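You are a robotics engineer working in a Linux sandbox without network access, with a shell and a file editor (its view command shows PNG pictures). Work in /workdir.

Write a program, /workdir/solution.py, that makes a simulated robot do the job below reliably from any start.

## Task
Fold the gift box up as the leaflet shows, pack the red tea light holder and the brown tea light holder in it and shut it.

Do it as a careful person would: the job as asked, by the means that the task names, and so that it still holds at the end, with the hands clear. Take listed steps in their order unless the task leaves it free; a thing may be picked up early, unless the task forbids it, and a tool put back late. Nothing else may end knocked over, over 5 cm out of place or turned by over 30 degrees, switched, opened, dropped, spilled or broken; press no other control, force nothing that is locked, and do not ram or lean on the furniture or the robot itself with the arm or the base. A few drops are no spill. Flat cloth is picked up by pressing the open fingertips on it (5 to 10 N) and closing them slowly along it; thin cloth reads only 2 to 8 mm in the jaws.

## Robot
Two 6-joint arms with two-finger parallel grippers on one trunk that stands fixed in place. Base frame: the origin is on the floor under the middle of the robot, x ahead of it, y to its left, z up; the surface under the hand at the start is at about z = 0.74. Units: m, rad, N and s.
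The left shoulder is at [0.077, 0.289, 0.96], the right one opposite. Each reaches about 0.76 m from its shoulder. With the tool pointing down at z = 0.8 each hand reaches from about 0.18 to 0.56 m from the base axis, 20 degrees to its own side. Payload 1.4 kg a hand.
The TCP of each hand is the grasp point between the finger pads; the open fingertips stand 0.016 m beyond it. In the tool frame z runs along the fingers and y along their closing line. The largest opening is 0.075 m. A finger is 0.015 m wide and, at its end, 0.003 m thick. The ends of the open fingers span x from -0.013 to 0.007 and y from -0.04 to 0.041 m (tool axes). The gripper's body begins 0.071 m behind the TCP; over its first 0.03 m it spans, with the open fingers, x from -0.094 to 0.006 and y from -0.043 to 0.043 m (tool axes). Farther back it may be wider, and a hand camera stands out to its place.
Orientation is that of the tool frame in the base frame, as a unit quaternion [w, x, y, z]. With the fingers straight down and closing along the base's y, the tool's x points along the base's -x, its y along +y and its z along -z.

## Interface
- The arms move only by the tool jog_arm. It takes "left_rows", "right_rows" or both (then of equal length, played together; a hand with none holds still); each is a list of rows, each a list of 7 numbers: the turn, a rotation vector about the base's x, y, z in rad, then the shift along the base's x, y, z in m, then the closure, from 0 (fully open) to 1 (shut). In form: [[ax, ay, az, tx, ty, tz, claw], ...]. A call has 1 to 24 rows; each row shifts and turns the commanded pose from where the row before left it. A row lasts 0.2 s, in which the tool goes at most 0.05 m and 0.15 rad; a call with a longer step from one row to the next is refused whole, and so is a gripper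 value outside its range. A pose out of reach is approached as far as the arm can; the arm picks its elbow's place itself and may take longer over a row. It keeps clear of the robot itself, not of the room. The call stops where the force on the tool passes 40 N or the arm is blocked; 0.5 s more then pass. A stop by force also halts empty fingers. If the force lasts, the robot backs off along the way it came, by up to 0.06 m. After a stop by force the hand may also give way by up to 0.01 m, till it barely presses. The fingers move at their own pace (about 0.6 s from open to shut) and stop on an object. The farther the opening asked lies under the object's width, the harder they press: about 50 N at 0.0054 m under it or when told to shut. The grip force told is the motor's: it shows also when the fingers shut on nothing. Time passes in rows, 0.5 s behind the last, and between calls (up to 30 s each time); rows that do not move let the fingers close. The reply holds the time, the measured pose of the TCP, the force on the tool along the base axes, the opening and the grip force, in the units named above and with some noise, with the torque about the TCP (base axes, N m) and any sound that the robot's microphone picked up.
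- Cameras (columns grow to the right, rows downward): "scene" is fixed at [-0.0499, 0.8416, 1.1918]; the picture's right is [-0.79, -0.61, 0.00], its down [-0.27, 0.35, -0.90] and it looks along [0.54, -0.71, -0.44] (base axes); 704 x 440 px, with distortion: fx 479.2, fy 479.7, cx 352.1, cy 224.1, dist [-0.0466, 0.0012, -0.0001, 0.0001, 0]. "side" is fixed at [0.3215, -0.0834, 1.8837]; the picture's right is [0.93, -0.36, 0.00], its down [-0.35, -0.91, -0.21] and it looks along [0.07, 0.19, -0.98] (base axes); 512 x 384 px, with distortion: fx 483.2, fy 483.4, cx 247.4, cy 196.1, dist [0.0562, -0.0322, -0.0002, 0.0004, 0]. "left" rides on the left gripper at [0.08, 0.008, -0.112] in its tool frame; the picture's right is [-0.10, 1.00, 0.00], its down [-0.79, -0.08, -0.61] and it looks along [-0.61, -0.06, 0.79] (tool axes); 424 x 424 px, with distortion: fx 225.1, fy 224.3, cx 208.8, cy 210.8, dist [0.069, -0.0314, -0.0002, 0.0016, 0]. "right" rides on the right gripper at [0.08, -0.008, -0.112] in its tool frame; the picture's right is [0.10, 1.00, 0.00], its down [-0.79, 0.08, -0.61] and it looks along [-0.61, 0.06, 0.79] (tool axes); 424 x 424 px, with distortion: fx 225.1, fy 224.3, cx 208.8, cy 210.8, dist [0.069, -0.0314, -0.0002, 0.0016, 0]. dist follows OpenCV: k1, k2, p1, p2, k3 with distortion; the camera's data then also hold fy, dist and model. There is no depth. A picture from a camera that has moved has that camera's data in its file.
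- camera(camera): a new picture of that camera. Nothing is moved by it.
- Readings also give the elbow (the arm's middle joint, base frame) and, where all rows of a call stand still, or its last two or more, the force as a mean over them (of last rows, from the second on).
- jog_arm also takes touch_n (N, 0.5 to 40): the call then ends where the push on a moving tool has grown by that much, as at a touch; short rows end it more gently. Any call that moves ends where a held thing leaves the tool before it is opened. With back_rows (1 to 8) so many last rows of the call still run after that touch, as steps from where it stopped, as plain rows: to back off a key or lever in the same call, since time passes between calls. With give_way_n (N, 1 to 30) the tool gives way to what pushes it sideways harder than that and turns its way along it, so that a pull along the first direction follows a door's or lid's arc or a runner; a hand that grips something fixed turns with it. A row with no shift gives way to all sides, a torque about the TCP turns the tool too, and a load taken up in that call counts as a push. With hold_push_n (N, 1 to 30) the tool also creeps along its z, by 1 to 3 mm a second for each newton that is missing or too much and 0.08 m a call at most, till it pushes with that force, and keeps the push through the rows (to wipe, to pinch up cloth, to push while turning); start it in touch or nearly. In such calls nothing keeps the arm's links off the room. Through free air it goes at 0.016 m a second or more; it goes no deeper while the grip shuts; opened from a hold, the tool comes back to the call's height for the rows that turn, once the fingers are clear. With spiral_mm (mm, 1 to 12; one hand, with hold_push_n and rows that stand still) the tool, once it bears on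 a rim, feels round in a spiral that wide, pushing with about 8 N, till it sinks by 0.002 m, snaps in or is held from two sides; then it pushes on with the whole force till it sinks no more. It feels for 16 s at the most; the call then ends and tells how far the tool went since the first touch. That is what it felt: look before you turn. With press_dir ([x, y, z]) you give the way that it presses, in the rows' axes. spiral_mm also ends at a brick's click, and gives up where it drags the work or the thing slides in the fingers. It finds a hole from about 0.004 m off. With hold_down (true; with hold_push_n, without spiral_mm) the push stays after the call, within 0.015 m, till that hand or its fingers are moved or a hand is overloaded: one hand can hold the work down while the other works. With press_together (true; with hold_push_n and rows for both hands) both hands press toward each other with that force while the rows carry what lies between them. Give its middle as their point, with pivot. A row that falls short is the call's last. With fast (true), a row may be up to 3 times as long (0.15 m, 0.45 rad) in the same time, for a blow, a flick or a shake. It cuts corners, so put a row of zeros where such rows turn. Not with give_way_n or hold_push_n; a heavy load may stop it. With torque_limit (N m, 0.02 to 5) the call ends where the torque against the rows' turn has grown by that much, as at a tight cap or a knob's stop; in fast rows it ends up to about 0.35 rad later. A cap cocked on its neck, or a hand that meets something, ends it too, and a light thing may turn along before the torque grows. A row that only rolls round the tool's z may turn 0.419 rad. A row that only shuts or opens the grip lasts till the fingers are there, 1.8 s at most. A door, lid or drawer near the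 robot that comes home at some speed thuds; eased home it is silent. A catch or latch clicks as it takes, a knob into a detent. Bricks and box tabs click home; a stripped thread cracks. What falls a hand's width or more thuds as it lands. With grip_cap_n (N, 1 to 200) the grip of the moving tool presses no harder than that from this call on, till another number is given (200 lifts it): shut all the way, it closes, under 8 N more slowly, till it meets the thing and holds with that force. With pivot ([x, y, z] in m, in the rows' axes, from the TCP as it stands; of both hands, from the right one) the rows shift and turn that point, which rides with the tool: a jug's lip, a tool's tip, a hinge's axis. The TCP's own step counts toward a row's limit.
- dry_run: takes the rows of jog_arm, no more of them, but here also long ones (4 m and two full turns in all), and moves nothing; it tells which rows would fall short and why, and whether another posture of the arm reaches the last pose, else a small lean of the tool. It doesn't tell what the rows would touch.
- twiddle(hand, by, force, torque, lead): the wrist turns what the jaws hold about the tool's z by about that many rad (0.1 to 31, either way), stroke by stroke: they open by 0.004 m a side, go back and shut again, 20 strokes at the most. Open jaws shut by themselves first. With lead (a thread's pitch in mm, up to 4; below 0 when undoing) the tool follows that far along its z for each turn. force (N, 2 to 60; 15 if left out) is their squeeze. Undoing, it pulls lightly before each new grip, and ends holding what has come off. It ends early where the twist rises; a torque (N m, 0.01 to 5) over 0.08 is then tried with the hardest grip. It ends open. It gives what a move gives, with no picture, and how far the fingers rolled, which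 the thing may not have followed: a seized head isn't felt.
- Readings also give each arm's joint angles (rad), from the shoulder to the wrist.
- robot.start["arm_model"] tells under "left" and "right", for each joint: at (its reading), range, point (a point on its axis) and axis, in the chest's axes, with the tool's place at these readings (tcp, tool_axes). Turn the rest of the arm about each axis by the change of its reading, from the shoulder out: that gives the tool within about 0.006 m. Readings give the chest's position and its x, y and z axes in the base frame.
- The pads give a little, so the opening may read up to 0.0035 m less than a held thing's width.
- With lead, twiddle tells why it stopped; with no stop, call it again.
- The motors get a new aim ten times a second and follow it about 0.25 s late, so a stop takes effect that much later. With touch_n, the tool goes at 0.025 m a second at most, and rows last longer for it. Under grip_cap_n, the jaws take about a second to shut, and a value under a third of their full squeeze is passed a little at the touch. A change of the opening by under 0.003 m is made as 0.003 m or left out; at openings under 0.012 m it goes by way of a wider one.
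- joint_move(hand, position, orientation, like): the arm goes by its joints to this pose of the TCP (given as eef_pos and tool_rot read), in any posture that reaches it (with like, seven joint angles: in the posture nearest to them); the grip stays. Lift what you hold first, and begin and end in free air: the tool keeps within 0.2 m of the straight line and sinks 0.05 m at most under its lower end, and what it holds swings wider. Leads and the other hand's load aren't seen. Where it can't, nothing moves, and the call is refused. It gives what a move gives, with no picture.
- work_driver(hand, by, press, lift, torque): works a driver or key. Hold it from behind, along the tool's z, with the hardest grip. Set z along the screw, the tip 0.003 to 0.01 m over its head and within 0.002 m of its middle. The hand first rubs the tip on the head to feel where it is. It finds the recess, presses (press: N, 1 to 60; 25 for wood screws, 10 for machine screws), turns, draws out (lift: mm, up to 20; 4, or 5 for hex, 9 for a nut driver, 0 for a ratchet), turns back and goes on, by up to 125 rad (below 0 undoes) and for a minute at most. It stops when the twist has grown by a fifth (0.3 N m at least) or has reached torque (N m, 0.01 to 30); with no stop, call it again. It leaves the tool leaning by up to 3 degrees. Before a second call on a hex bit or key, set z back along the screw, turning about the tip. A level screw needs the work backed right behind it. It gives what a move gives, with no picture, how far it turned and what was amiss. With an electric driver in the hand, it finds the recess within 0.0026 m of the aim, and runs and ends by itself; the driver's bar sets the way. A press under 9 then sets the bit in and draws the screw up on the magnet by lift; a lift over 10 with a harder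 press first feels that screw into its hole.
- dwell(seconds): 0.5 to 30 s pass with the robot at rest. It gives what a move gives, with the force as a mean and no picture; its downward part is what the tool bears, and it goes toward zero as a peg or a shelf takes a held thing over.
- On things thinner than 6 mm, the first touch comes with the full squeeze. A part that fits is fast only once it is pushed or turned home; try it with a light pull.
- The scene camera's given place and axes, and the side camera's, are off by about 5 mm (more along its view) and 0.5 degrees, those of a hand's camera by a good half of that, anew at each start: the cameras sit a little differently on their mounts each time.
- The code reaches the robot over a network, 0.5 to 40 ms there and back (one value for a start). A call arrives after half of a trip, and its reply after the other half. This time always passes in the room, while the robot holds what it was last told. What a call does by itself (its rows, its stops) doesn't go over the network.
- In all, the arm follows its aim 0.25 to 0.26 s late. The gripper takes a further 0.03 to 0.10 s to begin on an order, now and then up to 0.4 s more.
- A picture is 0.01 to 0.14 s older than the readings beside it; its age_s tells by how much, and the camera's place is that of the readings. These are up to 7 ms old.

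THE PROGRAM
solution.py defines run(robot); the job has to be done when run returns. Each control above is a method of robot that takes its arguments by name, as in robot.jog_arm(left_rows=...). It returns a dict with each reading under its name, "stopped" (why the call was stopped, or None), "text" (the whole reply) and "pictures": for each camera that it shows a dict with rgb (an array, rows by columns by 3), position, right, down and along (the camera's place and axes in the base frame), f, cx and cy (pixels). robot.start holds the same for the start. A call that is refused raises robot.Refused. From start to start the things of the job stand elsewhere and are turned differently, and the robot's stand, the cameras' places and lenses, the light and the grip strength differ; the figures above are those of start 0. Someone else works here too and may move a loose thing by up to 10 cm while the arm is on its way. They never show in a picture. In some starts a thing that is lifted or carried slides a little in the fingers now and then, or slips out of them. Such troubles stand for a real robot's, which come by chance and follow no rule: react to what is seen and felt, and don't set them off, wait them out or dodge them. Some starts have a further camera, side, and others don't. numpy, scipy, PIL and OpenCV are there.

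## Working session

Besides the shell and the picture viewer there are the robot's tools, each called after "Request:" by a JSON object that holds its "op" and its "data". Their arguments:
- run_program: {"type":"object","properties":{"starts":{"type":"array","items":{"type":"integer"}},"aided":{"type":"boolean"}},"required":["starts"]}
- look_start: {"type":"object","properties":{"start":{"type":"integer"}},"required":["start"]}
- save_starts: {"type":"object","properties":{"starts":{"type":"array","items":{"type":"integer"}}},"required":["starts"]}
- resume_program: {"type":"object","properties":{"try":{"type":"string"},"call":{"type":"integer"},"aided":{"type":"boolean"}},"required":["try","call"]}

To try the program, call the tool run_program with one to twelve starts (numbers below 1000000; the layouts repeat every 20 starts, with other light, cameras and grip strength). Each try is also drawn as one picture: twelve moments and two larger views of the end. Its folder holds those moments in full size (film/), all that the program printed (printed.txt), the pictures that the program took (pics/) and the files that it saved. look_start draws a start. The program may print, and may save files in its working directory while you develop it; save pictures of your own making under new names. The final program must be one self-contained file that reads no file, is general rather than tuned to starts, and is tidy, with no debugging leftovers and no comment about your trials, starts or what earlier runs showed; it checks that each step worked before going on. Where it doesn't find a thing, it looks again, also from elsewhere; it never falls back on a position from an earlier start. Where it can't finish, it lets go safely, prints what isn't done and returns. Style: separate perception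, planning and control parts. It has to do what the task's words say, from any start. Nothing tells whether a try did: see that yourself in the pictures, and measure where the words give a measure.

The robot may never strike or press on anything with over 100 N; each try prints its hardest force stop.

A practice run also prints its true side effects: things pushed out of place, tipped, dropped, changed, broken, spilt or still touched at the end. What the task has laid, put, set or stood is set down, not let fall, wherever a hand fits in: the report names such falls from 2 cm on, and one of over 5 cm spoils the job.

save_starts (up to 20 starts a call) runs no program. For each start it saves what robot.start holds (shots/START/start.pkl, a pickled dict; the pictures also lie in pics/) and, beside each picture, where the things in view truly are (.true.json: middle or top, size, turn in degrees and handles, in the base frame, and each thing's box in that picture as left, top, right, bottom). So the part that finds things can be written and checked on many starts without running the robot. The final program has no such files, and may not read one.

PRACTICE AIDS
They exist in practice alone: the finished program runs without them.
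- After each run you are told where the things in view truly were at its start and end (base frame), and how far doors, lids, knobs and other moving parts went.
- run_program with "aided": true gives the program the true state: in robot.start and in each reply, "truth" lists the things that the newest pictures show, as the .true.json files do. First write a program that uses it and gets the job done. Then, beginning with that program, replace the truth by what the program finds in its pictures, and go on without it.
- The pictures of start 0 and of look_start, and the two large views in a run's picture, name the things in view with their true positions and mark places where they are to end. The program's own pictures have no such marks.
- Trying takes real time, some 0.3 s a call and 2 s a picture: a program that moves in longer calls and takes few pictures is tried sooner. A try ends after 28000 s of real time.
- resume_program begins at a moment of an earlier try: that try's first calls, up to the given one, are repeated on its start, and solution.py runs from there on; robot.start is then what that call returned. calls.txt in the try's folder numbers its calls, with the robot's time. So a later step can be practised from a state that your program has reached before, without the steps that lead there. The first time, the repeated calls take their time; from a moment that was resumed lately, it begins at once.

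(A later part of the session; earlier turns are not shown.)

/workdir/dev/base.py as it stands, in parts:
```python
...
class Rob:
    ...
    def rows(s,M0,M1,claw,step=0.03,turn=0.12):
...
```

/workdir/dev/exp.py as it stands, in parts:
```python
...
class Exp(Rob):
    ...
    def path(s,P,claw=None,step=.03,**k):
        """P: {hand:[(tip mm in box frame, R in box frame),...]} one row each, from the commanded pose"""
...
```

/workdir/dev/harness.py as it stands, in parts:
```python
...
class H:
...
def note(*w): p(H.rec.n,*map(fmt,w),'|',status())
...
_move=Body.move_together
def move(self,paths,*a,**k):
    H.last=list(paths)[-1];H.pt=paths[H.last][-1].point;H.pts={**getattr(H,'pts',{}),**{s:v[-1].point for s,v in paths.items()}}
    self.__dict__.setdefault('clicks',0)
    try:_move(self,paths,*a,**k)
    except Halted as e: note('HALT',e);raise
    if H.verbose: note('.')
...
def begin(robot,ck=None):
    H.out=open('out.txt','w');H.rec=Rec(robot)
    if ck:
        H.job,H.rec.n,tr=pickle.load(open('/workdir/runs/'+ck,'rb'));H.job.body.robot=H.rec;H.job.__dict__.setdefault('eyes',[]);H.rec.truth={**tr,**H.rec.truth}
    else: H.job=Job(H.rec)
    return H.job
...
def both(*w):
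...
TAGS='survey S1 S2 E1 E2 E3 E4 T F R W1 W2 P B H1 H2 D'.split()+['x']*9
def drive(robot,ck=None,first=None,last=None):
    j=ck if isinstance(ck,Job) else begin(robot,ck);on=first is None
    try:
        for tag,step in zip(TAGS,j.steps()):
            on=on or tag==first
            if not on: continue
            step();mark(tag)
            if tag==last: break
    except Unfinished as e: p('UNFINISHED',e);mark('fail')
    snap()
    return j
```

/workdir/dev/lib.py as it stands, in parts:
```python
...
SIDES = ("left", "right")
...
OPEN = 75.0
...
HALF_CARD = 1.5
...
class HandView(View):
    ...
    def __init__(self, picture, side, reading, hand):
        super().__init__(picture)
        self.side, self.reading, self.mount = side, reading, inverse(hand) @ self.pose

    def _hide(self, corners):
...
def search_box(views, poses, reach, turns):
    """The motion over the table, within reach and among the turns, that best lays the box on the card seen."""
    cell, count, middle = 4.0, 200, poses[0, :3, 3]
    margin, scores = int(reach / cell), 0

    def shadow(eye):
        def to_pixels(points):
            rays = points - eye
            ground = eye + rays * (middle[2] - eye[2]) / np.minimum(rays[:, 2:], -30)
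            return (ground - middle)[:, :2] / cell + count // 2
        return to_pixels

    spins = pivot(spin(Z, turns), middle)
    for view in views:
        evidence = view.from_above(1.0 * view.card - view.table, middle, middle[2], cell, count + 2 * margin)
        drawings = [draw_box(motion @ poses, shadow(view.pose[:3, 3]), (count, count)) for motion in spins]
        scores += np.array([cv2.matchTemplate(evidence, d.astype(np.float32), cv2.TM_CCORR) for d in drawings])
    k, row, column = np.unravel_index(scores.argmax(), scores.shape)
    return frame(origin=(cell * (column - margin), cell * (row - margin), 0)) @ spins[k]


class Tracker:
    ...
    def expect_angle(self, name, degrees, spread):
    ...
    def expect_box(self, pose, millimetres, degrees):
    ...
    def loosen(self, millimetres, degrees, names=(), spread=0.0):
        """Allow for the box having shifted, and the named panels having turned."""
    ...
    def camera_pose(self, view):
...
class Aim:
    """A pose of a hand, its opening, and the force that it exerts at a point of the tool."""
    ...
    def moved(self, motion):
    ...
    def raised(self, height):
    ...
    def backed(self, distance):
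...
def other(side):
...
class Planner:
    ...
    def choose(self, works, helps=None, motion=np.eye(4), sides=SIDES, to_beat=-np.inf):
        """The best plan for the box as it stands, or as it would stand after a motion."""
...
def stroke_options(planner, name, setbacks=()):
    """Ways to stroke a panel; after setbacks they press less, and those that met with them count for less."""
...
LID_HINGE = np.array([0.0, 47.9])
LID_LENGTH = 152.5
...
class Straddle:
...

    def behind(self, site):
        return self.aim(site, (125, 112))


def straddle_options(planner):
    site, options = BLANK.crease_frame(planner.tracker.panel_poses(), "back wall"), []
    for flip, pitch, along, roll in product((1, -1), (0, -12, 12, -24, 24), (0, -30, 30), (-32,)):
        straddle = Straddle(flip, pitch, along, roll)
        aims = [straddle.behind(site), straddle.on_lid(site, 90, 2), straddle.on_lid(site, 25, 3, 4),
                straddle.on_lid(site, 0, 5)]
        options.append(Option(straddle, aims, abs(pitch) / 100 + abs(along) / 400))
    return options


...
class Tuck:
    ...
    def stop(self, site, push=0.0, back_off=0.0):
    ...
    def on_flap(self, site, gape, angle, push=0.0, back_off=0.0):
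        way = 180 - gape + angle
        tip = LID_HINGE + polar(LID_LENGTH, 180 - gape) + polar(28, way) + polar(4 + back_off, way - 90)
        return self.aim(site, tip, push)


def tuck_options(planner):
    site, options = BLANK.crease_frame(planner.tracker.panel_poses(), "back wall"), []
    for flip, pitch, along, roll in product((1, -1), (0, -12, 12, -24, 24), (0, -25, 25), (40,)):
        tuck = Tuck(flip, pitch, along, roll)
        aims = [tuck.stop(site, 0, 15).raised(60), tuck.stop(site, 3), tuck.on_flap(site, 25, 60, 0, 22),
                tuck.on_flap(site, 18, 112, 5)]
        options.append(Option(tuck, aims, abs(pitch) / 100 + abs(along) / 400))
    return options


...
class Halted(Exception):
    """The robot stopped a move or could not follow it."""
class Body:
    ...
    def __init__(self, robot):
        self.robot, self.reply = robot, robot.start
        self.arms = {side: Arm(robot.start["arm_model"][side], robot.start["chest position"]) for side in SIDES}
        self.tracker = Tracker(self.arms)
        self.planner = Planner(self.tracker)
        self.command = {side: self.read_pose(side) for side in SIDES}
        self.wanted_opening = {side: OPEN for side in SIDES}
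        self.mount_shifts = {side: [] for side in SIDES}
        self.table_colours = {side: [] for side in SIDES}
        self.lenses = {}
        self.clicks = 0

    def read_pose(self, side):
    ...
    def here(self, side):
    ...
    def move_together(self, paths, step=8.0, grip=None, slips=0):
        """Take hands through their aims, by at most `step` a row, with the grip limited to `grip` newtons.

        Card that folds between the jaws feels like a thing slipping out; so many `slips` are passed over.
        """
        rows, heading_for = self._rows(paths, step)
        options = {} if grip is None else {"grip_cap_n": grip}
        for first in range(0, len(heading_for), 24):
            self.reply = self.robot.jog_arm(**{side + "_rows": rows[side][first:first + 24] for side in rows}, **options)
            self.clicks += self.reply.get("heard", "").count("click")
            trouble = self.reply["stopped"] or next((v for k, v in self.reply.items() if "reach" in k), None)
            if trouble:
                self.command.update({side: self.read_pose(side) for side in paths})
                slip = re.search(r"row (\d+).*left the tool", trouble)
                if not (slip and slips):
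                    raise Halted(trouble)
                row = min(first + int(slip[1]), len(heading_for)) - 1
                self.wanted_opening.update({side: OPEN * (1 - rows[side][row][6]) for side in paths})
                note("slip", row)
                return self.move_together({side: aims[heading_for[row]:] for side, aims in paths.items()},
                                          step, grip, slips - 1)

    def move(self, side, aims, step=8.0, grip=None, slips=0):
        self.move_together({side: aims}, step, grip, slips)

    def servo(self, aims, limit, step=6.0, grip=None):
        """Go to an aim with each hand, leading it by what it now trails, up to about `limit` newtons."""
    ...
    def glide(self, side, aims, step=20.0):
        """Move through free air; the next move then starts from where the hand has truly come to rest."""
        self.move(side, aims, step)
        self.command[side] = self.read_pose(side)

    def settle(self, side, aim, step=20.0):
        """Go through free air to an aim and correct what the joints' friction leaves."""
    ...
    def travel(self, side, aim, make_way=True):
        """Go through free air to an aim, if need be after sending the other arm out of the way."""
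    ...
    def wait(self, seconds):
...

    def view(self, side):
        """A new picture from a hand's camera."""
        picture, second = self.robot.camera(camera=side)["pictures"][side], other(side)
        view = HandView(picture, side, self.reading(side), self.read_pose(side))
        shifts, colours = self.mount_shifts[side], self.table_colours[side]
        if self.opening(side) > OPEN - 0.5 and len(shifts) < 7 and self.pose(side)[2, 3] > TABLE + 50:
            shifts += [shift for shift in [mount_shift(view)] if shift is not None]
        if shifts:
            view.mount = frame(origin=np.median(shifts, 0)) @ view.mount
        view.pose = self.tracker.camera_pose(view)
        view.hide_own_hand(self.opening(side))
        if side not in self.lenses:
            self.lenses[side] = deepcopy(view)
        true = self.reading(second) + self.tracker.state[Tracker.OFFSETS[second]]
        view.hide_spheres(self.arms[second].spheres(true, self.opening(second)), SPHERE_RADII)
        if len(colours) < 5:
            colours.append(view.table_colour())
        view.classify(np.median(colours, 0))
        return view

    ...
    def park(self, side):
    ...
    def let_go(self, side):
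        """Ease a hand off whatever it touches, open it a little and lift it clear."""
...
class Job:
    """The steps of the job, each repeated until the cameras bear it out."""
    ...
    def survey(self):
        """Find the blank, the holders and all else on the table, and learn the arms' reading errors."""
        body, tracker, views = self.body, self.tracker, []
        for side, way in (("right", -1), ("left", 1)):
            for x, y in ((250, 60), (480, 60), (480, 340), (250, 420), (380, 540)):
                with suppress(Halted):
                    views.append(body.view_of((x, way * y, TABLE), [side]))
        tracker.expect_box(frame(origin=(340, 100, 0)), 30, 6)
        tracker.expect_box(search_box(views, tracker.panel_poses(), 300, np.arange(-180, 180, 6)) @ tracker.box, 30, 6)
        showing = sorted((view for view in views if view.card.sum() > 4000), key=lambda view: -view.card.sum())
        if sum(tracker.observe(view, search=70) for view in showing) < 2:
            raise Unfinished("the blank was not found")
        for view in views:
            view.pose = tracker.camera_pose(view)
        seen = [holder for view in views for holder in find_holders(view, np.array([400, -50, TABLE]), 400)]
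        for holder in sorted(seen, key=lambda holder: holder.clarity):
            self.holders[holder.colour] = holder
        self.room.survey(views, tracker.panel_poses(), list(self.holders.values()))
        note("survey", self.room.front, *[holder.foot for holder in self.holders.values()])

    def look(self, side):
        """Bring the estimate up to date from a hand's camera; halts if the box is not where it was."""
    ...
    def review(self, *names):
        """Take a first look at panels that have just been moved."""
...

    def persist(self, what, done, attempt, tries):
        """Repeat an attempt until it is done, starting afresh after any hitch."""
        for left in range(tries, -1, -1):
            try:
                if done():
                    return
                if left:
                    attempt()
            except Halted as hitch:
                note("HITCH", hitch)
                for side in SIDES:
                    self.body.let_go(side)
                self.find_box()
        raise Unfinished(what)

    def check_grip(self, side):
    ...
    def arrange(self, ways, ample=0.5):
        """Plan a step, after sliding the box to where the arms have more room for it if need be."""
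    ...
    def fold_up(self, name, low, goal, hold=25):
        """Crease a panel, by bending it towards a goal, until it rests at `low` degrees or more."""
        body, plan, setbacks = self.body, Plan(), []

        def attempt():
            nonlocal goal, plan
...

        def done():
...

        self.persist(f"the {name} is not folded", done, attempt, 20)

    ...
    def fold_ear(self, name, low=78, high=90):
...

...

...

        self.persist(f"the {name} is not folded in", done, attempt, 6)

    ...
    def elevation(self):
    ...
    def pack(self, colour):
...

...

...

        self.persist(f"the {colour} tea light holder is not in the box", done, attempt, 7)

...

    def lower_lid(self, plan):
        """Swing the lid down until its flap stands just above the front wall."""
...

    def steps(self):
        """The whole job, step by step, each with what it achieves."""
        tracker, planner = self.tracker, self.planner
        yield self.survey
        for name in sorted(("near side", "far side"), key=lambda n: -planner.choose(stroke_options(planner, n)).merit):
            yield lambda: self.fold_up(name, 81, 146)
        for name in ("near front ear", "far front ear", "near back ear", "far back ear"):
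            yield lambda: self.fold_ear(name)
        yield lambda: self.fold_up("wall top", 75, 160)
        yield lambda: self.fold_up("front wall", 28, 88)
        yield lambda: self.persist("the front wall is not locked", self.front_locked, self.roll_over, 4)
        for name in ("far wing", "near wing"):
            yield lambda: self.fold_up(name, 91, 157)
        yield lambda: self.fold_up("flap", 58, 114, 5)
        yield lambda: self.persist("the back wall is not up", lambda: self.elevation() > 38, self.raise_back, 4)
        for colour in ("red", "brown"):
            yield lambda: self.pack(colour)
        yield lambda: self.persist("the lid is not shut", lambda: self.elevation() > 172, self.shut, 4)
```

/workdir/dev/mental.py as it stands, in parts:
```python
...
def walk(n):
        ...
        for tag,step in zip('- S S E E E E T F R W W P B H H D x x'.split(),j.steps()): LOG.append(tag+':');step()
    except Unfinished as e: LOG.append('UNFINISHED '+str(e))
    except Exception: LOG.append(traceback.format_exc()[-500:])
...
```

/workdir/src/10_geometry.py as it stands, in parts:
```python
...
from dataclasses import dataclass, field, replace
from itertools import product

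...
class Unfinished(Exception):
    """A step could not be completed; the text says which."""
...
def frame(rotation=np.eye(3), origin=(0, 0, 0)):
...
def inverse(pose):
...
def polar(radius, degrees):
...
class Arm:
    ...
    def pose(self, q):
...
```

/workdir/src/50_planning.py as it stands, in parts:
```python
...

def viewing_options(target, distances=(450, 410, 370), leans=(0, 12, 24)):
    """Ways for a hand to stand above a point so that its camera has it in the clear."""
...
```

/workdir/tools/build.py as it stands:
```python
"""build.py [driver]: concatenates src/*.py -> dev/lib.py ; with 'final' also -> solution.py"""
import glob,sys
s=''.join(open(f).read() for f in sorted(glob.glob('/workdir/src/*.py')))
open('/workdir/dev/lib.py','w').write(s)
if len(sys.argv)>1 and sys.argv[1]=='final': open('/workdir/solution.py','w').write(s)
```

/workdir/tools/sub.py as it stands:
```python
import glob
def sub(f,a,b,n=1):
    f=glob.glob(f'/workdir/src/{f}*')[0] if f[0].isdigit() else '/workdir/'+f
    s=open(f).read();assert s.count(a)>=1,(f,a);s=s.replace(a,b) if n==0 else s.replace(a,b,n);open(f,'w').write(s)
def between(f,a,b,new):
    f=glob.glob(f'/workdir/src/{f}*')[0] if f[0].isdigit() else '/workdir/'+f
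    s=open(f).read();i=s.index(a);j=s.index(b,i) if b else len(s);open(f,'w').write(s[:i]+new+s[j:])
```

```bash
cd /workdir; grep -n "LID_HINGE\|LID_LENGTH" src/*.py | head -4; PYTHONPATH=tools python3 - <<'E'
from sub import *
between('60','''            if trouble:
                self.command.update''','''    def move(self''','''            if trouble:
                self.command.update({side: self.read_pose(side) for side in (SIDES if self.reply["stopped"] else paths)})
                slip = re.search(r"row (\\d+).*left the tool", trouble)
                if not (slip and slips):
                    raise Halted(trouble)
                row = min(first + int(slip[1]), len(heading_for)) - 1
                self.wanted_opening.update({side: OPEN * (1 - rows[side][row][6]) for side in paths})
                note("slip", row)
                for side in set(self.holding) - set(paths):
                    self.move(side, [self.holding[side]])
                return self.move_together({side: aims[heading_for[row]:] for side, aims in paths.items()},
                                          step, grip, slips - 1)
        self.holding.update({side: aims[-1] for side, aims in paths.items()})

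''')
sub('60','''        self.move(side, aims, step)
        self.command[side] = self.read_pose(side)
''','''        self.move(side, aims, step)
        self.command[side] = self.read_pose(side)
        del self.holding[side]
''')
sub('60','''        self.lenses = {}
''','''        self.lenses = {}
        self.holding = {}
''')
sub('50','''    def behind(self, site):
        return self.aim(site, (125, 112))
''','''    def behind(self, site, tracker):
        hinge = polar(LID_HINGE[1], tracker.angle("back wall"))
        slope = np.tan(np.radians(tracker.angle("back wall") + tracker.angle("lid")))
        return self.aim(site, (max(hinge[0] + (112 - hinge[1]) / slope + 16, 70), 112))
''')
sub('50','aims = [straddle.behind(site), ','aims = [straddle.behind(site, planner.tracker), ')
sub('50','''        return self.aim(site, tip, push)


def tuck_options''','''        return self.aim(site, tip, push)

    def on_lid(self, site, height, press=0.0):
        aim = self.aim(site, (22 - LID_LENGTH, LID_HINGE[1] + HALF_CARD + height))
        return replace(aim, force=-press * Z)


def tuck_options''')
sub('50','''                tuck.on_flap(site, 18, 112, 5)]''','''                tuck.on_flap(site, 18, 112, 5), tuck.on_lid(site, 0, 8)]''')
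between('70','    def lower_lid','    def steps','''    def gape(self):
        return 180 - self.elevation()

    def lower_lid(self, plan):
        """Swing the lid down until its flap stands just above the front wall."""
        body, tracker = self.body, self.tracker
        rear, front, straddle, tuck = plan.side, other(plan.side), plan.work.choice, plan.help.choice
        body.park(rear)
        body.travel(front, plan.help.aims[0])
        self.look(front)
        site = self.site("back wall")
        body.settle(front, tuck.stop(site, 0, 10), 10)
        body.move(front, [tuck.stop(site)])
        body.travel(rear, straddle.behind(site, tracker), make_way=False)
        self.look(rear)
        site = self.site("back wall")
        tracker.expect_angle("back wall", 60, 10)
        tracker.expect_angle("lid", 50, 15)
        for gape in (110, 90, 75, 60, 45, 35, 28):
            body.move_together({front: [tuck.stop(site, 2)], rear: [straddle.on_lid(site, gape, 3)]}, 10)
            both("gape", gape)
        body.wait(8)
        backing = straddle.on_lid(site, 21, 2, 0.0)
        body.move(rear, [replace(backing, opening=backing.opening - 6)] * 3)
        both("backed")
        body.glide(front, [body.here(front).backed(25), tuck.on_flap(site, 25, 60, 0, 22)], 12)
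        tracker.expect_angle("back wall", 88, 2)
        tracker.expect_angle("lid", 70, 5)
        tracker.loosen(4, 1.5, ["flap"], 2)
        self.look(front)
        for _ in range(3):
            if 19 < self.gape() < 24:
                break
            lift = np.clip(21.5 - self.gape(), -10, 10)
            body.move(rear, [body.holding[rear].moved(frame(origin=Z * lift))] * 2)
            both("trimmed", lift)
            tracker.expect_angle("lid", tracker.angle("lid") - lift, 3)
            tracker.loosen(1, 0.3, ["back wall"], 1)
            self.look(front)

    def tuck_flap(self, plan):
        """Push the flap in over the front wall and lower the lid after it."""
        body, tracker, rear, front, tuck = self.body, self.tracker, plan.side, other(plan.side), plan.help.choice
        site, gape = self.site("back wall"), self.gape()
        hold = replace(body.here(rear), point=plan.work.aims[-1].point)
        body.settle(front, tuck.on_flap(site, gape, 60, 0, 6), 8)
        for angle in (70, 85, 100, 112, 112):
            body.servo({rear: hold, front: tuck.on_flap(site, gape - 1, angle)}, 6)
            both("push", gape, angle)
        for share in (0.3, 0.6, 1, 1):
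            body.servo({rear: hold.raised(-share * (gape - 7)),
                        front: tuck.on_flap(site, gape - 1 - share * (gape - 17), 112 - 5 * share)}, 9)
            both("down", share)
        body.glide(front, [body.here(front).backed(12), tuck.on_flap(site, 25, 60, 0, 22)], 8)
        tracker.expect_angle("lid", 82, 4)
        tracker.expect_angle("flap", 80, 15)
        tracker.loosen(4, 1.5, ["back wall"], 2)
        self.look(front)

    def press_lid(self, plan):
        body, rear, front, tuck = self.body, plan.side, other(plan.side), plan.help.choice
        site = self.site("back wall")
        body.glide(front, [tuck.on_lid(site, 55), tuck.on_lid(site, 30)], 12)
        for height in (15, 0, -4, -4):
            body.servo({front: tuck.on_lid(site, height)}, 10)
            both("press", height)
        free = Aim(body.pose(rear), OPEN)
        body.glide(rear, [free, free, free.raised(70)])
        body.wait(15)
        both("held")
        body.glide(front, [body.here(front).raised(50)], 12)
        for name, angle, spread in (("back wall", 87, 2), ("lid", 90, 3), ("flap", 89, 2)):
            self.tracker.expect_angle(name, angle, spread)

    def shut(self):
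        plan = self.arrange(lambda: (straddle_options(self.planner), tuck_options(self.planner)))
        self.lower_lid(plan)
        self.tuck_flap(plan)
        if self.tracker.angle("flap") < 75:
            raise Halted("the flap has stayed outside")
        self.press_lid(plan)
        self.tracker.loosen(3, 1)
        self.review("lid")

''')
sub('dev/harness.py',"H.job.__dict__.setdefault('eyes',[]);","H.job.body.__dict__.setdefault('holding',{});")
E
python3 tools/build.py; cat > solution.py <<'E'
import sys;sys.path.insert(0,'/workdir/dev')
from harness import *
@guarded
def run(robot):
    H.cheat=True
    drive(robot,'062_start31/ck732.pkl','D','D')
E
```

```text
src/50_planning.py:488:LID_HINGE = np.array([0.0, 47.9])
src/50_planning.py:489:LID_LENGTH = 152.5
src/50_planning.py:511:        tip = LID_HINGE + polar(self.LEVER, 180 - gape) + polar(HALF_CARD + 1, 90 - gape)
src/50_planning.py:550:        tip = LID_HINGE + polar(LID_LENGTH, 180 - gape) + polar(28, way) + polar(4 + back_off, way - 90)
```

Request:
{"op": "resume_program", "data": {"try": "062_start31", "call": 732, "aided": true}}

```text
start 31: the program ran to its end; ended at 1553 s after 44 calls; force stops 0; side effects: none; picture: runs/064_start31/film.png
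truly, at the start (base frame, m): gift box middle [0.389, 0.175, 0.741], turned 4.0 degrees; tea light holder middle [0.292, -0.126, 0.749], turned 93.0 degrees; gift box inside top [0.389, 0.177, 0.743], turned 4.0 degrees; tea light holder middle [0.441, -0.125, 0.749], turned 115.0 degrees; gift box left side middle [0.279, 0.168, 0.741], turned to 0.0 degrees (shut 90.0, open 0.0); gift box back wall middle [0.382, 0.281, 0.741], turned to -0.0 degrees (shut 90.0, open 0.0); gift box front wall middle [0.397, 0.07, 0.741], turned to -0.0 degrees (shut 90.0, open 0.0); maple band middle [0.325, -0.243, 0.746], turned -90.0 degrees; gift box left back ear middle [0.272, 0.273, 0.741], turned to 0.0 degrees (shut 90.0, open 0.0); gift box left front ear middle [0.286, 0.06, 0.741], turned to -0.0 degrees (shut 90.0, open 0.0); gift box wall top middle [0.399, 0.042, 0.741], turned to -0.0 degrees (shut 90.0, open 0.0); gift box right side middle [0.5, 0.183, 0.741], turned to 0.0 degrees (shut 90.0, open 0.0); gift box inner wall middle [0.4, 0.016, 0.741], turned to 0.0 degrees (shut 90.0, open 0.0); mill head middle [0.435, -0.243, 0.759], turned -90.0 degrees; gift box right back ear middle [0.492, 0.288, 0.741], turned to 0.0 degrees (shut 90.0, open 0.0); gift box right front ear middle [0.507, 0.076, 0.741], turned to -0.0 degrees (shut 90.0, open 0.0)
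truly, at the end (base frame, m): gift box middle [0.391, 0.056, 0.741], turned -2.0 degrees; tea light holder middle [0.349, 0.066, 0.752], turned 33.0 degrees; gift box inside top [0.391, 0.057, 0.743], turned -2.0 degrees; tea light holder middle [0.425, 0.06, 0.752], turned -5.0 degrees; gift box lid middle [0.391, 0.062, 0.786], turned to 93.7 degrees (shut 90.0, open 0.0); gift box left back ear middle [0.334, 0.136, 0.766], turned to 89.5 degrees (shut 90.0, open 0.0); gift box back wall middle [0.394, 0.138, 0.766], turned to 88.6 degrees (shut 90.0, open 0.0); gift box left lid wing middle [0.31, 0.062, 0.768], turned to 92.8 degrees (shut 90.0, open 0.0); gift box right back ear middle [0.453, 0.132, 0.766], turned to 89.5 degrees (shut 90.0, open 0.0); gift box left side middle [0.305, 0.058, 0.766], turned to 89.5 degrees (shut 90.0, open 0.0); gift box right lid wing middle [0.472, 0.057, 0.768], turned to 93.1 degrees (shut 90.0, open 0.0); gift box wall top middle [0.389, -0.023, 0.79], turned to 85.7 degrees (shut 90.0, open 0.0); gift box right side middle [0.478, 0.053, 0.766], turned to 89.5 degrees (shut 90.0, open 0.0); gift box lid flap middle [0.389, -0.015, 0.764], turned to 86.2 degrees (shut 90.0, open 0.0); gift box inner wall middle [0.389, -0.019, 0.766], turned to 93.5 degrees (shut 90.0, open 0.0); gift box front wall middle [0.389, -0.026, 0.766], turned to 89.4 degrees (shut 90.0, open 0.0)
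truly, parts that move: gift box left side turns from 90 (shut) to 0 (open) degrees: 0 at the start, 0 to 91.4 on the way, 89.5 at the end; gift box back wall turns from 90 (shut) to 0 (open) degrees: -0 at the start, -1.1 to 90.5 on the way, 88.6 at the end; gift box front wall turns from 90 (shut) to 0 (open) degrees: -0 at the start, -0 to 90.5 on the way, 89.4 at the end; gift box left back ear turns from 90 (shut) to 0 (open) degrees: 0 at the start, 0 to 90.1 on the way, 89.5 at the end; gift box left front ear turns from 90 (shut) to 0 (open) degrees: -0 at the start, -0 to 89.6 on the way, 89.6 at the end; gift box wall top turns from 90 (shut) to 0 (open) degrees: -0 at the start, -0 to 99.1 on the way, 85.7 at the end; gift box right side turns from 90 (shut) to 0 (open) degrees: 0 at the start, 0 to 91.5 on the way, 89.5 at the end; gift box inner wall turns from 90 (shut) to 0 (open) degrees: 0 at the start, 0 to 108.5 on the way, 93.5 at the end
```

```bash
cd /workdir; W=150 tools/k - 745 900 | sed -E 's/ [LR]W9[0-9]//g; s/ F89 T[89][0-9] I[89][0-9]//' | head -60
```

```text
745 gape 45 l[-7 40 92] F[0 -1 -2] w74 r[-6 -84 35] F[0 1 0] w0 B90 D44 P64 (390, 64, 0, -1.0, 0)
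746 gape 35 l[-6 34 84] F[0 -1 -2] w75 r[-6 -84 35] F[0 1 0] w0 B90 D53 P64 (390, 64, 0, -1.0, 0)
747 gape 28 l[-6 30 78] F[0 0 -3] w75 r[-6 -84 35] F[0 1 0] w0 B90 D61 P64 (390, 64, 0, -1.0, 0)
749 backed l[-6 29 72] F[0 -1 -3] w59 r[-6 -84 35] F[0 1 0] w0 B90 D68 P64 (390, 64, 0, -1.0, 0)
751 look r q0.83/0.96 j[2 -1 1] D68~0(68) P64~0(64) err [-8 1 1]
754 push 21.3 70 l[-6 24 74] F[0 -1 -3] w59 r[-6 -83 84] F[0 1 -1] w0 B90 D68 P66 (390, 64, 0, -1.0, 0)
755 push 21.3 85 l[-6 25 73] F[0 -1 -2] w59 r[-7 -78 76] F[0 1 -1] w0 B90 D70 P79 (390, 64, 0, -1.0, 0)
756 push 21.3 100 l[-6 25 72] F[0 0 -1] w59 r[-10 -71 71] F[0 2 -1] w0 B88 D72 P92 (390, 64, 0, -1.0, 0)
757 push 21.3 112 l[-6 26 72] w59 r[-9 -67 70] F[0 3 -1] w0 B87 D74 P100 (390, 64, 0, -1.0, 0)
758 push 21.3 112 l[-6 27 72] w59 r[-9 -64 71] F[0 3 -1] w0 B86 D75 P104 (390, 64, 0, -1.0, 0)
759 down 0.3 l[-6 27 72] F[0 -2 0] w59 r[-9 -63 70] F[1 4 -1] w0 B86 D75 P106 (390, 64, 0, -1.0, 0)
760 down 0.6 l[-5 26 70] F[0 -4 -2] w59 r[-9 -65 66] F[1 3 0] w0 B87 D75 P107 (390, 64, 0, -1.0, 0)
761 down 1 l[-5 25 68] F[1 -6 -5] w59 r[-9 -67 58] F[1 2 1] w0 B90 D76 P108 (390, 64, 0, -1.0, 0)
762 down 1 l[-5 24 67] F[1 -8 -7] w60 r[-8 -70 58] F[1 2 1] w0 B90 D76 P106 (390, 64, 0, -1.0, 0)
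764 look r q0.85/0.96 j[-1 7 0] B89~0(90) D77~0(78) P96~0(96) err [-8 2 1]
766 press 15 l[-5 26 62] F[0 -4 -5] w59 r[-7 -44 66] F[0 -1 0] w0 B89 D83 P94 (391, 56, 0, -2.0, 0)
767 press 0 l[-5 26 58] F[0 -3 -4] w59 r[-8 -46 51] F[0 -1 0] w0 B89 D91 P89 (391, 56, 0, -2.0, 0)
768 press -4 l[-5 26 58] F[0 -3 -4] w59 r[-8 -46 46] F[0 0 -1] w0 B89 D93 P87 (391, 56, 0, -2.0, 0)
769 press -4 l[-5 26 58] F[0 -3 -4] w59 r[-8 -46 44] F[0 0 -1] w0 B89 D93 P86 (391, 56, 0, -2.0, 0)
771 held l[-6 56 101] w75 r[-8 -46 44] F[0 0 -1] w0 B89 D94 P86 (391, 56, 0, -2.0, 0)
775 look l q0.93/0.97 j[-6 4 0] D94~0(94) err [-6 0 1]
775 === MARK D t 1553 B89 D94 P86 (391, 56, 0, -2.0, 0)
wall 38 clock 1552.9 n 776
```

```bash
cd /workdir; cat dev/ll.py; ls -la runs/*/looks.pkl | awk '{print $5,$9}' | tail -20; python3 - <<'E'
import re
s=open('src/50_planning.py').read()
i=s.index('def viewing_options')
print(s[i:])
E
cat src/20_box.py
```

```text
"""load logged looks"""
import sys,pickle;sys.path.insert(0,'/workdir/dev')
from viz import *
np.set_printoptions(precision=1,suppress=True,linewidth=200)
_S=pickle.load(open('/workdir/shots/0/start.pkl','rb'))
ARMS={s:Arm(_S['arm_model'][s],_S['chest position']) for s in SIDES}
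def looks(run): return pickle.load(open(f'/workdir/runs/{run}/looks.pkl','rb'))
def build(e):
    n,side,pic,us,reading,mount,before,tr,box,search,tc,fresh=e
    v=HandView(pic,side,reading,np.eye(4));v.mount=mount;v.usable=np.unpackbits(us)[:v.usable.size].reshape(v.usable.shape).copy();v.classify(tc)
    T=Tracker(ARMS);T.state,T.covariance,T.correction=before[0].copy(),before[1].copy(),dict(before[2]);v.pose=T.camera_pose(v)
    return T,v
5 runs/048_start10/looks.pkl
5 runs/049_start20/looks.pkl
5 runs/049_start23/looks.pkl
5 runs/049_start25/looks.pkl
5 runs/049_start28/looks.pkl
5 runs/049_start34/looks.pkl
5 runs/049_start38/looks.pkl
44748954 runs/050_start31/looks.pkl
32698184 runs/050_start35/looks.pkl
574380 runs/051_start31/looks.pkl
574380 runs/052_start31/looks.pkl
574363 runs/053_start31/looks.pkl
10901116 runs/054_start31/looks.pkl
2869239 runs/055_start31/looks.pkl
2869243 runs/056_start31/looks.pkl
1148047 runs/058_start31/looks.pkl
18359606 runs/059_start31/looks.pkl
10327621 runs/061_start31/looks.pkl
32702647 runs/062_start31/looks.pkl
2869274 runs/064_start31/looks.pkl
def viewing_options(target, distances=(450, 410, 370), leans=(0, 12, 24)):
    """Ways for a hand to stand above a point so that its camera has it in the clear."""
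    options, sight = [], rotate(spin(-Y, 14), Z)
    for (rotation, _), distance in product(leaning(leans, 12, 6), distances):
        eye = target - rotate(rotation, sight) * distance
        aim = Aim(frame(rotation, eye - rotate(rotation, CAMERA)), OPEN)
        cost = abs(distances[0] - distance) / 300 + (1 + rotation[0, 0]) / 3 + 1 + rotate(rotation, sight)[2]
        options.append(Option(None, [aim], cost))
    return options


def inspection_plan(planner, names, lenses, hands, tried):
    """The view that tells most about the named panels, near to where the hands are and unlike those tried."""
    tracker, poses, best = planner.tracker, planner.tracker.panel_poses(), Plan()
    chosen = np.isin(BLANK.edge_panel, [BLANK.index[name] for name in names])
    target = (2 * place(poses[BLANK.edge_panel], BLANK.edge_point)[chosen].mean(0) + poses[0, :3, 3]) / 3
    options = [option for option in viewing_options(target, (270, 330), (0, 18, 32))
               if option.aims[0].pose[2, 3] > TABLE + 105]
    options = planner.rate_card_room(options, spare=2)
    places = np.array([option.aims[0].pose for option in options])
    eyes = place(places, CAMERA)
    alike = sum(np.maximum(1 - np.linalg.norm(eyes - eye, axis=1) / 160, 0) for eye in tried)
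    for side in SIDES:
        effort = np.linalg.norm(carry(places - hands[side], [(0, 0, 0), (200, 0, 0)]), axis=-1).sum(1) / 1500
        merits = planner.merits(side, options) + [option.cost * 0.8 for option in options] - effort - 3 * alike
        for k in np.argsort(-merits)[:60:3]:
            if merits[k] - 0.4 > best.merit:
                view = lenses[side]
                view.reading = tracker.joints_for(side, places[k])[1]
                merit = merits[k] - 0.7 * tracker.doubt_after(view, names)
                best = max(best, Plan(merit, side, options[k]), key=lambda plan: plan.merit)
    return best



# The blank lies in its own frame: origin in the middle of the floor, half way through the
# card, the lid towards +y.  "near" parts lie towards -x, "far" parts towards +x.
HALF_CARD = 1.5


@dataclass
class Panel:
    parent: str
    hinge: tuple        # middle of the crease
    outward: tuple      # from the crease into the panel
    outline: list       # corners; the edge from the last to the first is the crease


def _mirrored(corners):
    return [(-x, y) for x, y in corners]


def _both_ways(corners):
    return corners + _mirrored(corners)[::-1]


def _panels():
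    panels = {"floor": Panel(None, (0, 0), (1, 0), _both_ways([(86.5, -81.8), (86.5, 81.8)]))}
    for name, parent, y, way, corners in (
            ("front wall", "floor", -81.8, -1, [(86.5, -81.8), (87.6, -86), (87.6, -130)]),
            ("wall top", "front wall", -130, -1, [(84, -130), (83.7, -136.6)]),
            ("inner wall", "wall top", -136.6, -1,
             [(83.7, -136.6), (81, -182), (67, -182), (65, -185), (33, -185), (31, -182)]),
            ("back wall", "floor", 81.8, 1, [(86.5, 81.8), (86.5, 129.7)]),
            ("lid", "back wall", 129.7, 1, [(82.5, 129.7), (82.5, 282.2)]),
            ("flap", "lid", 282.2, 1, [(77.5, 282.2), (65.8, 321.5)])):
        panels[name] = Panel(parent, (0, y), (0, way), _both_ways(corners))
    for end, way in (("near", -1), ("far", 1)):
        for name, parent, hinge, outward, corners in (
                ("side", "floor", (86.5, 0), (1, 0),
                 [(86.5, -78.3), (134.4, -78.3), (134.4, 78.3), (86.5, 78.3)]),
                ("front ear", end + " side", (111, -78.3), (0, -1),
                 [(89.8, -78.3), (89.8, -137.9), (122.4, -137.9), (132.5, -118), (132.5, -78.3)]),
                ("back ear", end + " side", (111, 78.3), (0, 1),
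                 [(89.5, 78.3), (89.5, 133.4), (122.5, 133.4), (132.5, 113.4), (132.5, 78.3)]),
                ("wing", "lid", (82.5, 215), (1, 0),
                 [(82.5, 135.5), (91.7, 137.7), (103.2, 147.3), (113.3, 161.8), (122.2, 179.3),
                  (122.2, 259.6), (82.5, 275.5)])):
            panels[f"{end} {name}"] = Panel(parent, (way * hinge[0], hinge[1]),
                                            (way * outward[0], outward[1]),
                                            corners if way > 0 else _mirrored(corners))
    return panels


class Blank:
    """The panels of the box, hinged to one another, and points along their edges."""

    SLOT = (29.5, 66.0, -75.0)

    def __init__(self):
        self.panels = _panels()
        self.names = list(self.panels)
        self.index = {name: i for i, name in enumerate(self.names)}
        self.parent = np.array([self.index.get(p.parent, 0) for p in self.panels.values()])
        self.origin = np.array([(*p.hinge, 0) for p in self.panels.values()], float)
        self.outward = np.array([(*p.outward, 0) for p in self.panels.values()], float)
        self.axis = np.cross(self.outward, Z)
        self.corners = [np.c_[p.outline, np.zeros(len(p.outline))] for p in self.panels.values()]
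        self.moved_by = np.zeros((len(self.names),) * 2, bool)
        for i in range(1, len(self.names)):
            self.moved_by[i] = self.moved_by[self.parent[i]]
            self.moved_by[i, i] = True
        self.corner = np.array([-140.0, -190.0])
        self.labels = np.full((1040, 560), -1, np.int16)
        for i, panel in enumerate(self.panels.values()):
            pixels = np.round((np.array(panel.outline) - self.corner) * 2).astype(np.int32)
            cv2.fillPoly(self.labels, [pixels], i)
        self._sample_edges()
        rows, columns = np.mgrid[3:1040:16, 3:560:16].reshape(2, -1)
        inside = self.labels[rows, columns] >= 0
        self.face_panel = self.labels[rows, columns][inside]
        self.face_point = np.c_[np.c_[columns, rows][inside] / 2 + self.corner, np.zeros(inside.sum())]

    def _sample_edges(self, spacing=3.0):
        samples = []
        for i, corners in enumerate(self.corners):
            for k, (a, b) in enumerate(zip(corners, np.roll(corners, -1, 0))):
                length = np.linalg.norm(b - a)
                along, crease = (b - a) / length, k == len(corners) - 1 and i > 0
                out = np.cross(along, Z)
                out = -out if self.label_at(((a + b) / 2 + 1.2 * out)[:2]) == i else out
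                for point in a + np.arange(2.5, length - 2, spacing)[:, None] * along:
                    if crease or (i > 0 and self.label_at((point + out)[:2]) < 0):
                        samples.append((i, crease, point, out))
        for x in np.arange(self.SLOT[0] + 3, self.SLOT[1] - 2, spacing):
            samples += [(0, True, np.array([way * x, self.SLOT[2], 0]), Y) for way in (-1, 1)]
        self.edge_panel, self.edge_crease, self.edge_point, self.edge_out = map(np.array, zip(*samples))

    def label_at(self, xy):
        cell = np.nan_to_num(np.round((xy - self.corner) * 2)).clip(0, (559, 1039)).astype(int)
        return self.labels[cell[..., 1], cell[..., 0]]

    def fold(self, box, radians):
        """For each panel, the motion from the flat blank's frame to the base frame."""
        poses = [box]
        for i in range(1, len(self.names)):
            poses.append(poses[self.parent[i]] @ pivot(turn(self.axis[i], radians[i]), self.origin[i]))
        return np.array(poses)

    def crease_frame(self, poses, name):
        """Frame on a crease, fixed to the parent panel: x outward, y along the crease, z inward."""
        i = self.index[name]
        axes = np.c_[self.outward[i], -self.axis[i], Z]
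        return poses[self.parent[i]] @ frame(axes, self.origin[i])

    def first_hit(self, poses, eye, targets):
        """The panel that each sight line meets first (-1: none), and the share of the way there."""
        back = inverse(poses)
        start = place(back, eye)[:, None]
        way = carry(back, targets) - start
        share = -start[..., 2] / np.where(abs(way[..., 2]) < 1e-9, 1e-9, way[..., 2])
        label = self.label_at(start[..., :2] + share[..., None] * way[..., :2])
        share = np.where((label == np.arange(len(poses))[:, None]) & (share > 0), share, np.inf)
        return np.where(np.isfinite(share.min(0)), share.argmin(0), -1), share.min(0)


BLANK = Blank()
```

```bash
cd /workdir; PYTHONPATH=tools python3 - <<'E'
from sub import *
between('70','''        for share in (0.3, 0.6, 1, 1):''','''        body.glide(front, [body.here(front).backed(12)''','''        for share in (0.3, 0.6, 0.9, 1, 1):
            body.servo({rear: hold.raised(-share * (gape - 7)),
                        front: tuck.on_flap(site, gape - 1 - share * (gape - 17), 112 - 5 * share)}, 11)
            both("down", share)
''')
sub('70','for height in (15, 0, -4, -4):','for height in (15, 5, 1, 1):')
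between('70','    def steps',None,'''    def steps(self):
        """The whole job: for each step what it achieves, and the action."""
        planner, persist = self.planner, self.persist
        yield "find the blank", self.survey
        for name in sorted(("near side", "far side"), key=lambda n: -planner.choose(stroke_options(planner, n)).merit):
            yield f"fold the {name} up", partial(self.fold_up, name, 81, 146)
        for name in ("near front ear", "far front ear", "near back ear", "far back ear"):
            yield f"fold the {name} in", partial(self.fold_ear, name)
        yield "crease the wall top", partial(self.fold_up, "wall top", 75, 160)
        yield "fold the front wall up", partial(self.fold_up, "front wall", 28, 88)
        yield "lock the front wall", partial(persist, self.front_locked, self.roll_over, 4)
        for name in ("far wing", "near wing"):
            yield f"fold the {name} in", partial(self.fold_up, name, 91, 157)
        yield "fold the flap in", partial(self.fold_up, "flap", 58, 114, 5)
        yield "raise the back wall", partial(persist, lambda: self.elevation() > 38, self.raise_back, 4)
        for colour in ("red", "brown"):
            yield f"pack the {colour} tea light holder", partial(self.pack, colour)
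        yield "shut the lid", partial(persist, lambda: self.gape() < 6, self.shut, 5)

    def withdraw(self):
        """Take both hands clear of everything."""
        for side in SIDES:
            self.body.let_go(side)
            with suppress(Halted):
                self.body.park(side)


def run(robot):
    job = Job(robot)
    steps = job.steps()
    for what, action in steps:
        try:
            action()
        except (Unfinished, Halted, robot.Refused) as reason:
            print(f"Could not {what}: {reason}.")
            print("Also not done:", ", ".join(what for what, _ in steps) or "nothing")
            break
    else:
        print("The box is folded, packed and shut.")
    job.withdraw()
''')
sub('70','def persist(self, what, done, attempt, tries):','def persist(self, done, attempt, tries):')
sub('70','        raise Unfinished(what)\n','        raise Unfinished(f"{tries} attempts have failed")\n')
sub('70','self.persist(f"the {name} is not folded", done','self.persist(done')
sub('70','self.persist(f"the {name} is not folded in", done','self.persist(done')
sub('70','self.persist(f"the {colour} tea light holder is not in the box", done','self.persist(done')
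sub('10','from itertools import product','from functools import partial\nfrom itertools import product')
# mounts
sub('30','''        self.side, self.reading, self.mount = side, reading, inverse(hand) @ self.pose
''','''        self.side, self.reading = side, reading
        self.mount = self.given_mount = inverse(hand) @ self.pose
''')
sub('60','''        if shifts:
            view.mount = frame(origin=np.median(shifts, 0)) @ view.mount
        view.pose = self.tracker.camera_pose(view)
''','''        self.place_view(view)
''')
sub('60','''    def view(self, side):''','''    def place_view(self, view):
        """Give a view the best pose now known for it."""
        if self.mount_shifts[view.side]:
            view.mount = frame(origin=np.median(self.mount_shifts[view.side], 0)) @ view.given_mount
        view.pose = self.tracker.camera_pose(view)

    def view(self, side):''')
sub('70','''        tracker.expect_box(frame(origin=(340, 100, 0)), 30, 6)
''','''        for view in views:
            body.place_view(view)
        tracker.expect_box(frame(origin=(340, 100, 0)), 30, 6)
''')
sub('70','''        for view in views:
            view.pose = tracker.camera_pose(view)
''','''        for view in views:
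            body.place_view(view)
''')
sub('70','note("survey", self.room.front,','note("survey", *map(len, body.mount_shifts.values()), self.room.front,')
sub('dev/harness.py','for tag,step in zip(TAGS,j.steps()):','for tag,(_,step) in zip(TAGS,j.steps()):')
sub('dev/harness.py',"except Unfinished as e:","except (Unfinished,Halted) as e:")
E
grep -n "steps()" dev/mental.py; python3 tools/build.py; cat > solution.py <<'E'
import sys;sys.path.insert(0,'/workdir/dev')
from harness import *
@guarded
def run(robot):
    H.cheat=True
    drive(robot)
E
python3 -c "import sys;sys.path.insert(0,'dev');import lib"
```

```text
72:        for tag,step in zip('- S S E E E E T F R W W P B H H D x x'.split(),j.steps()): LOG.append(tag+':');step()
```

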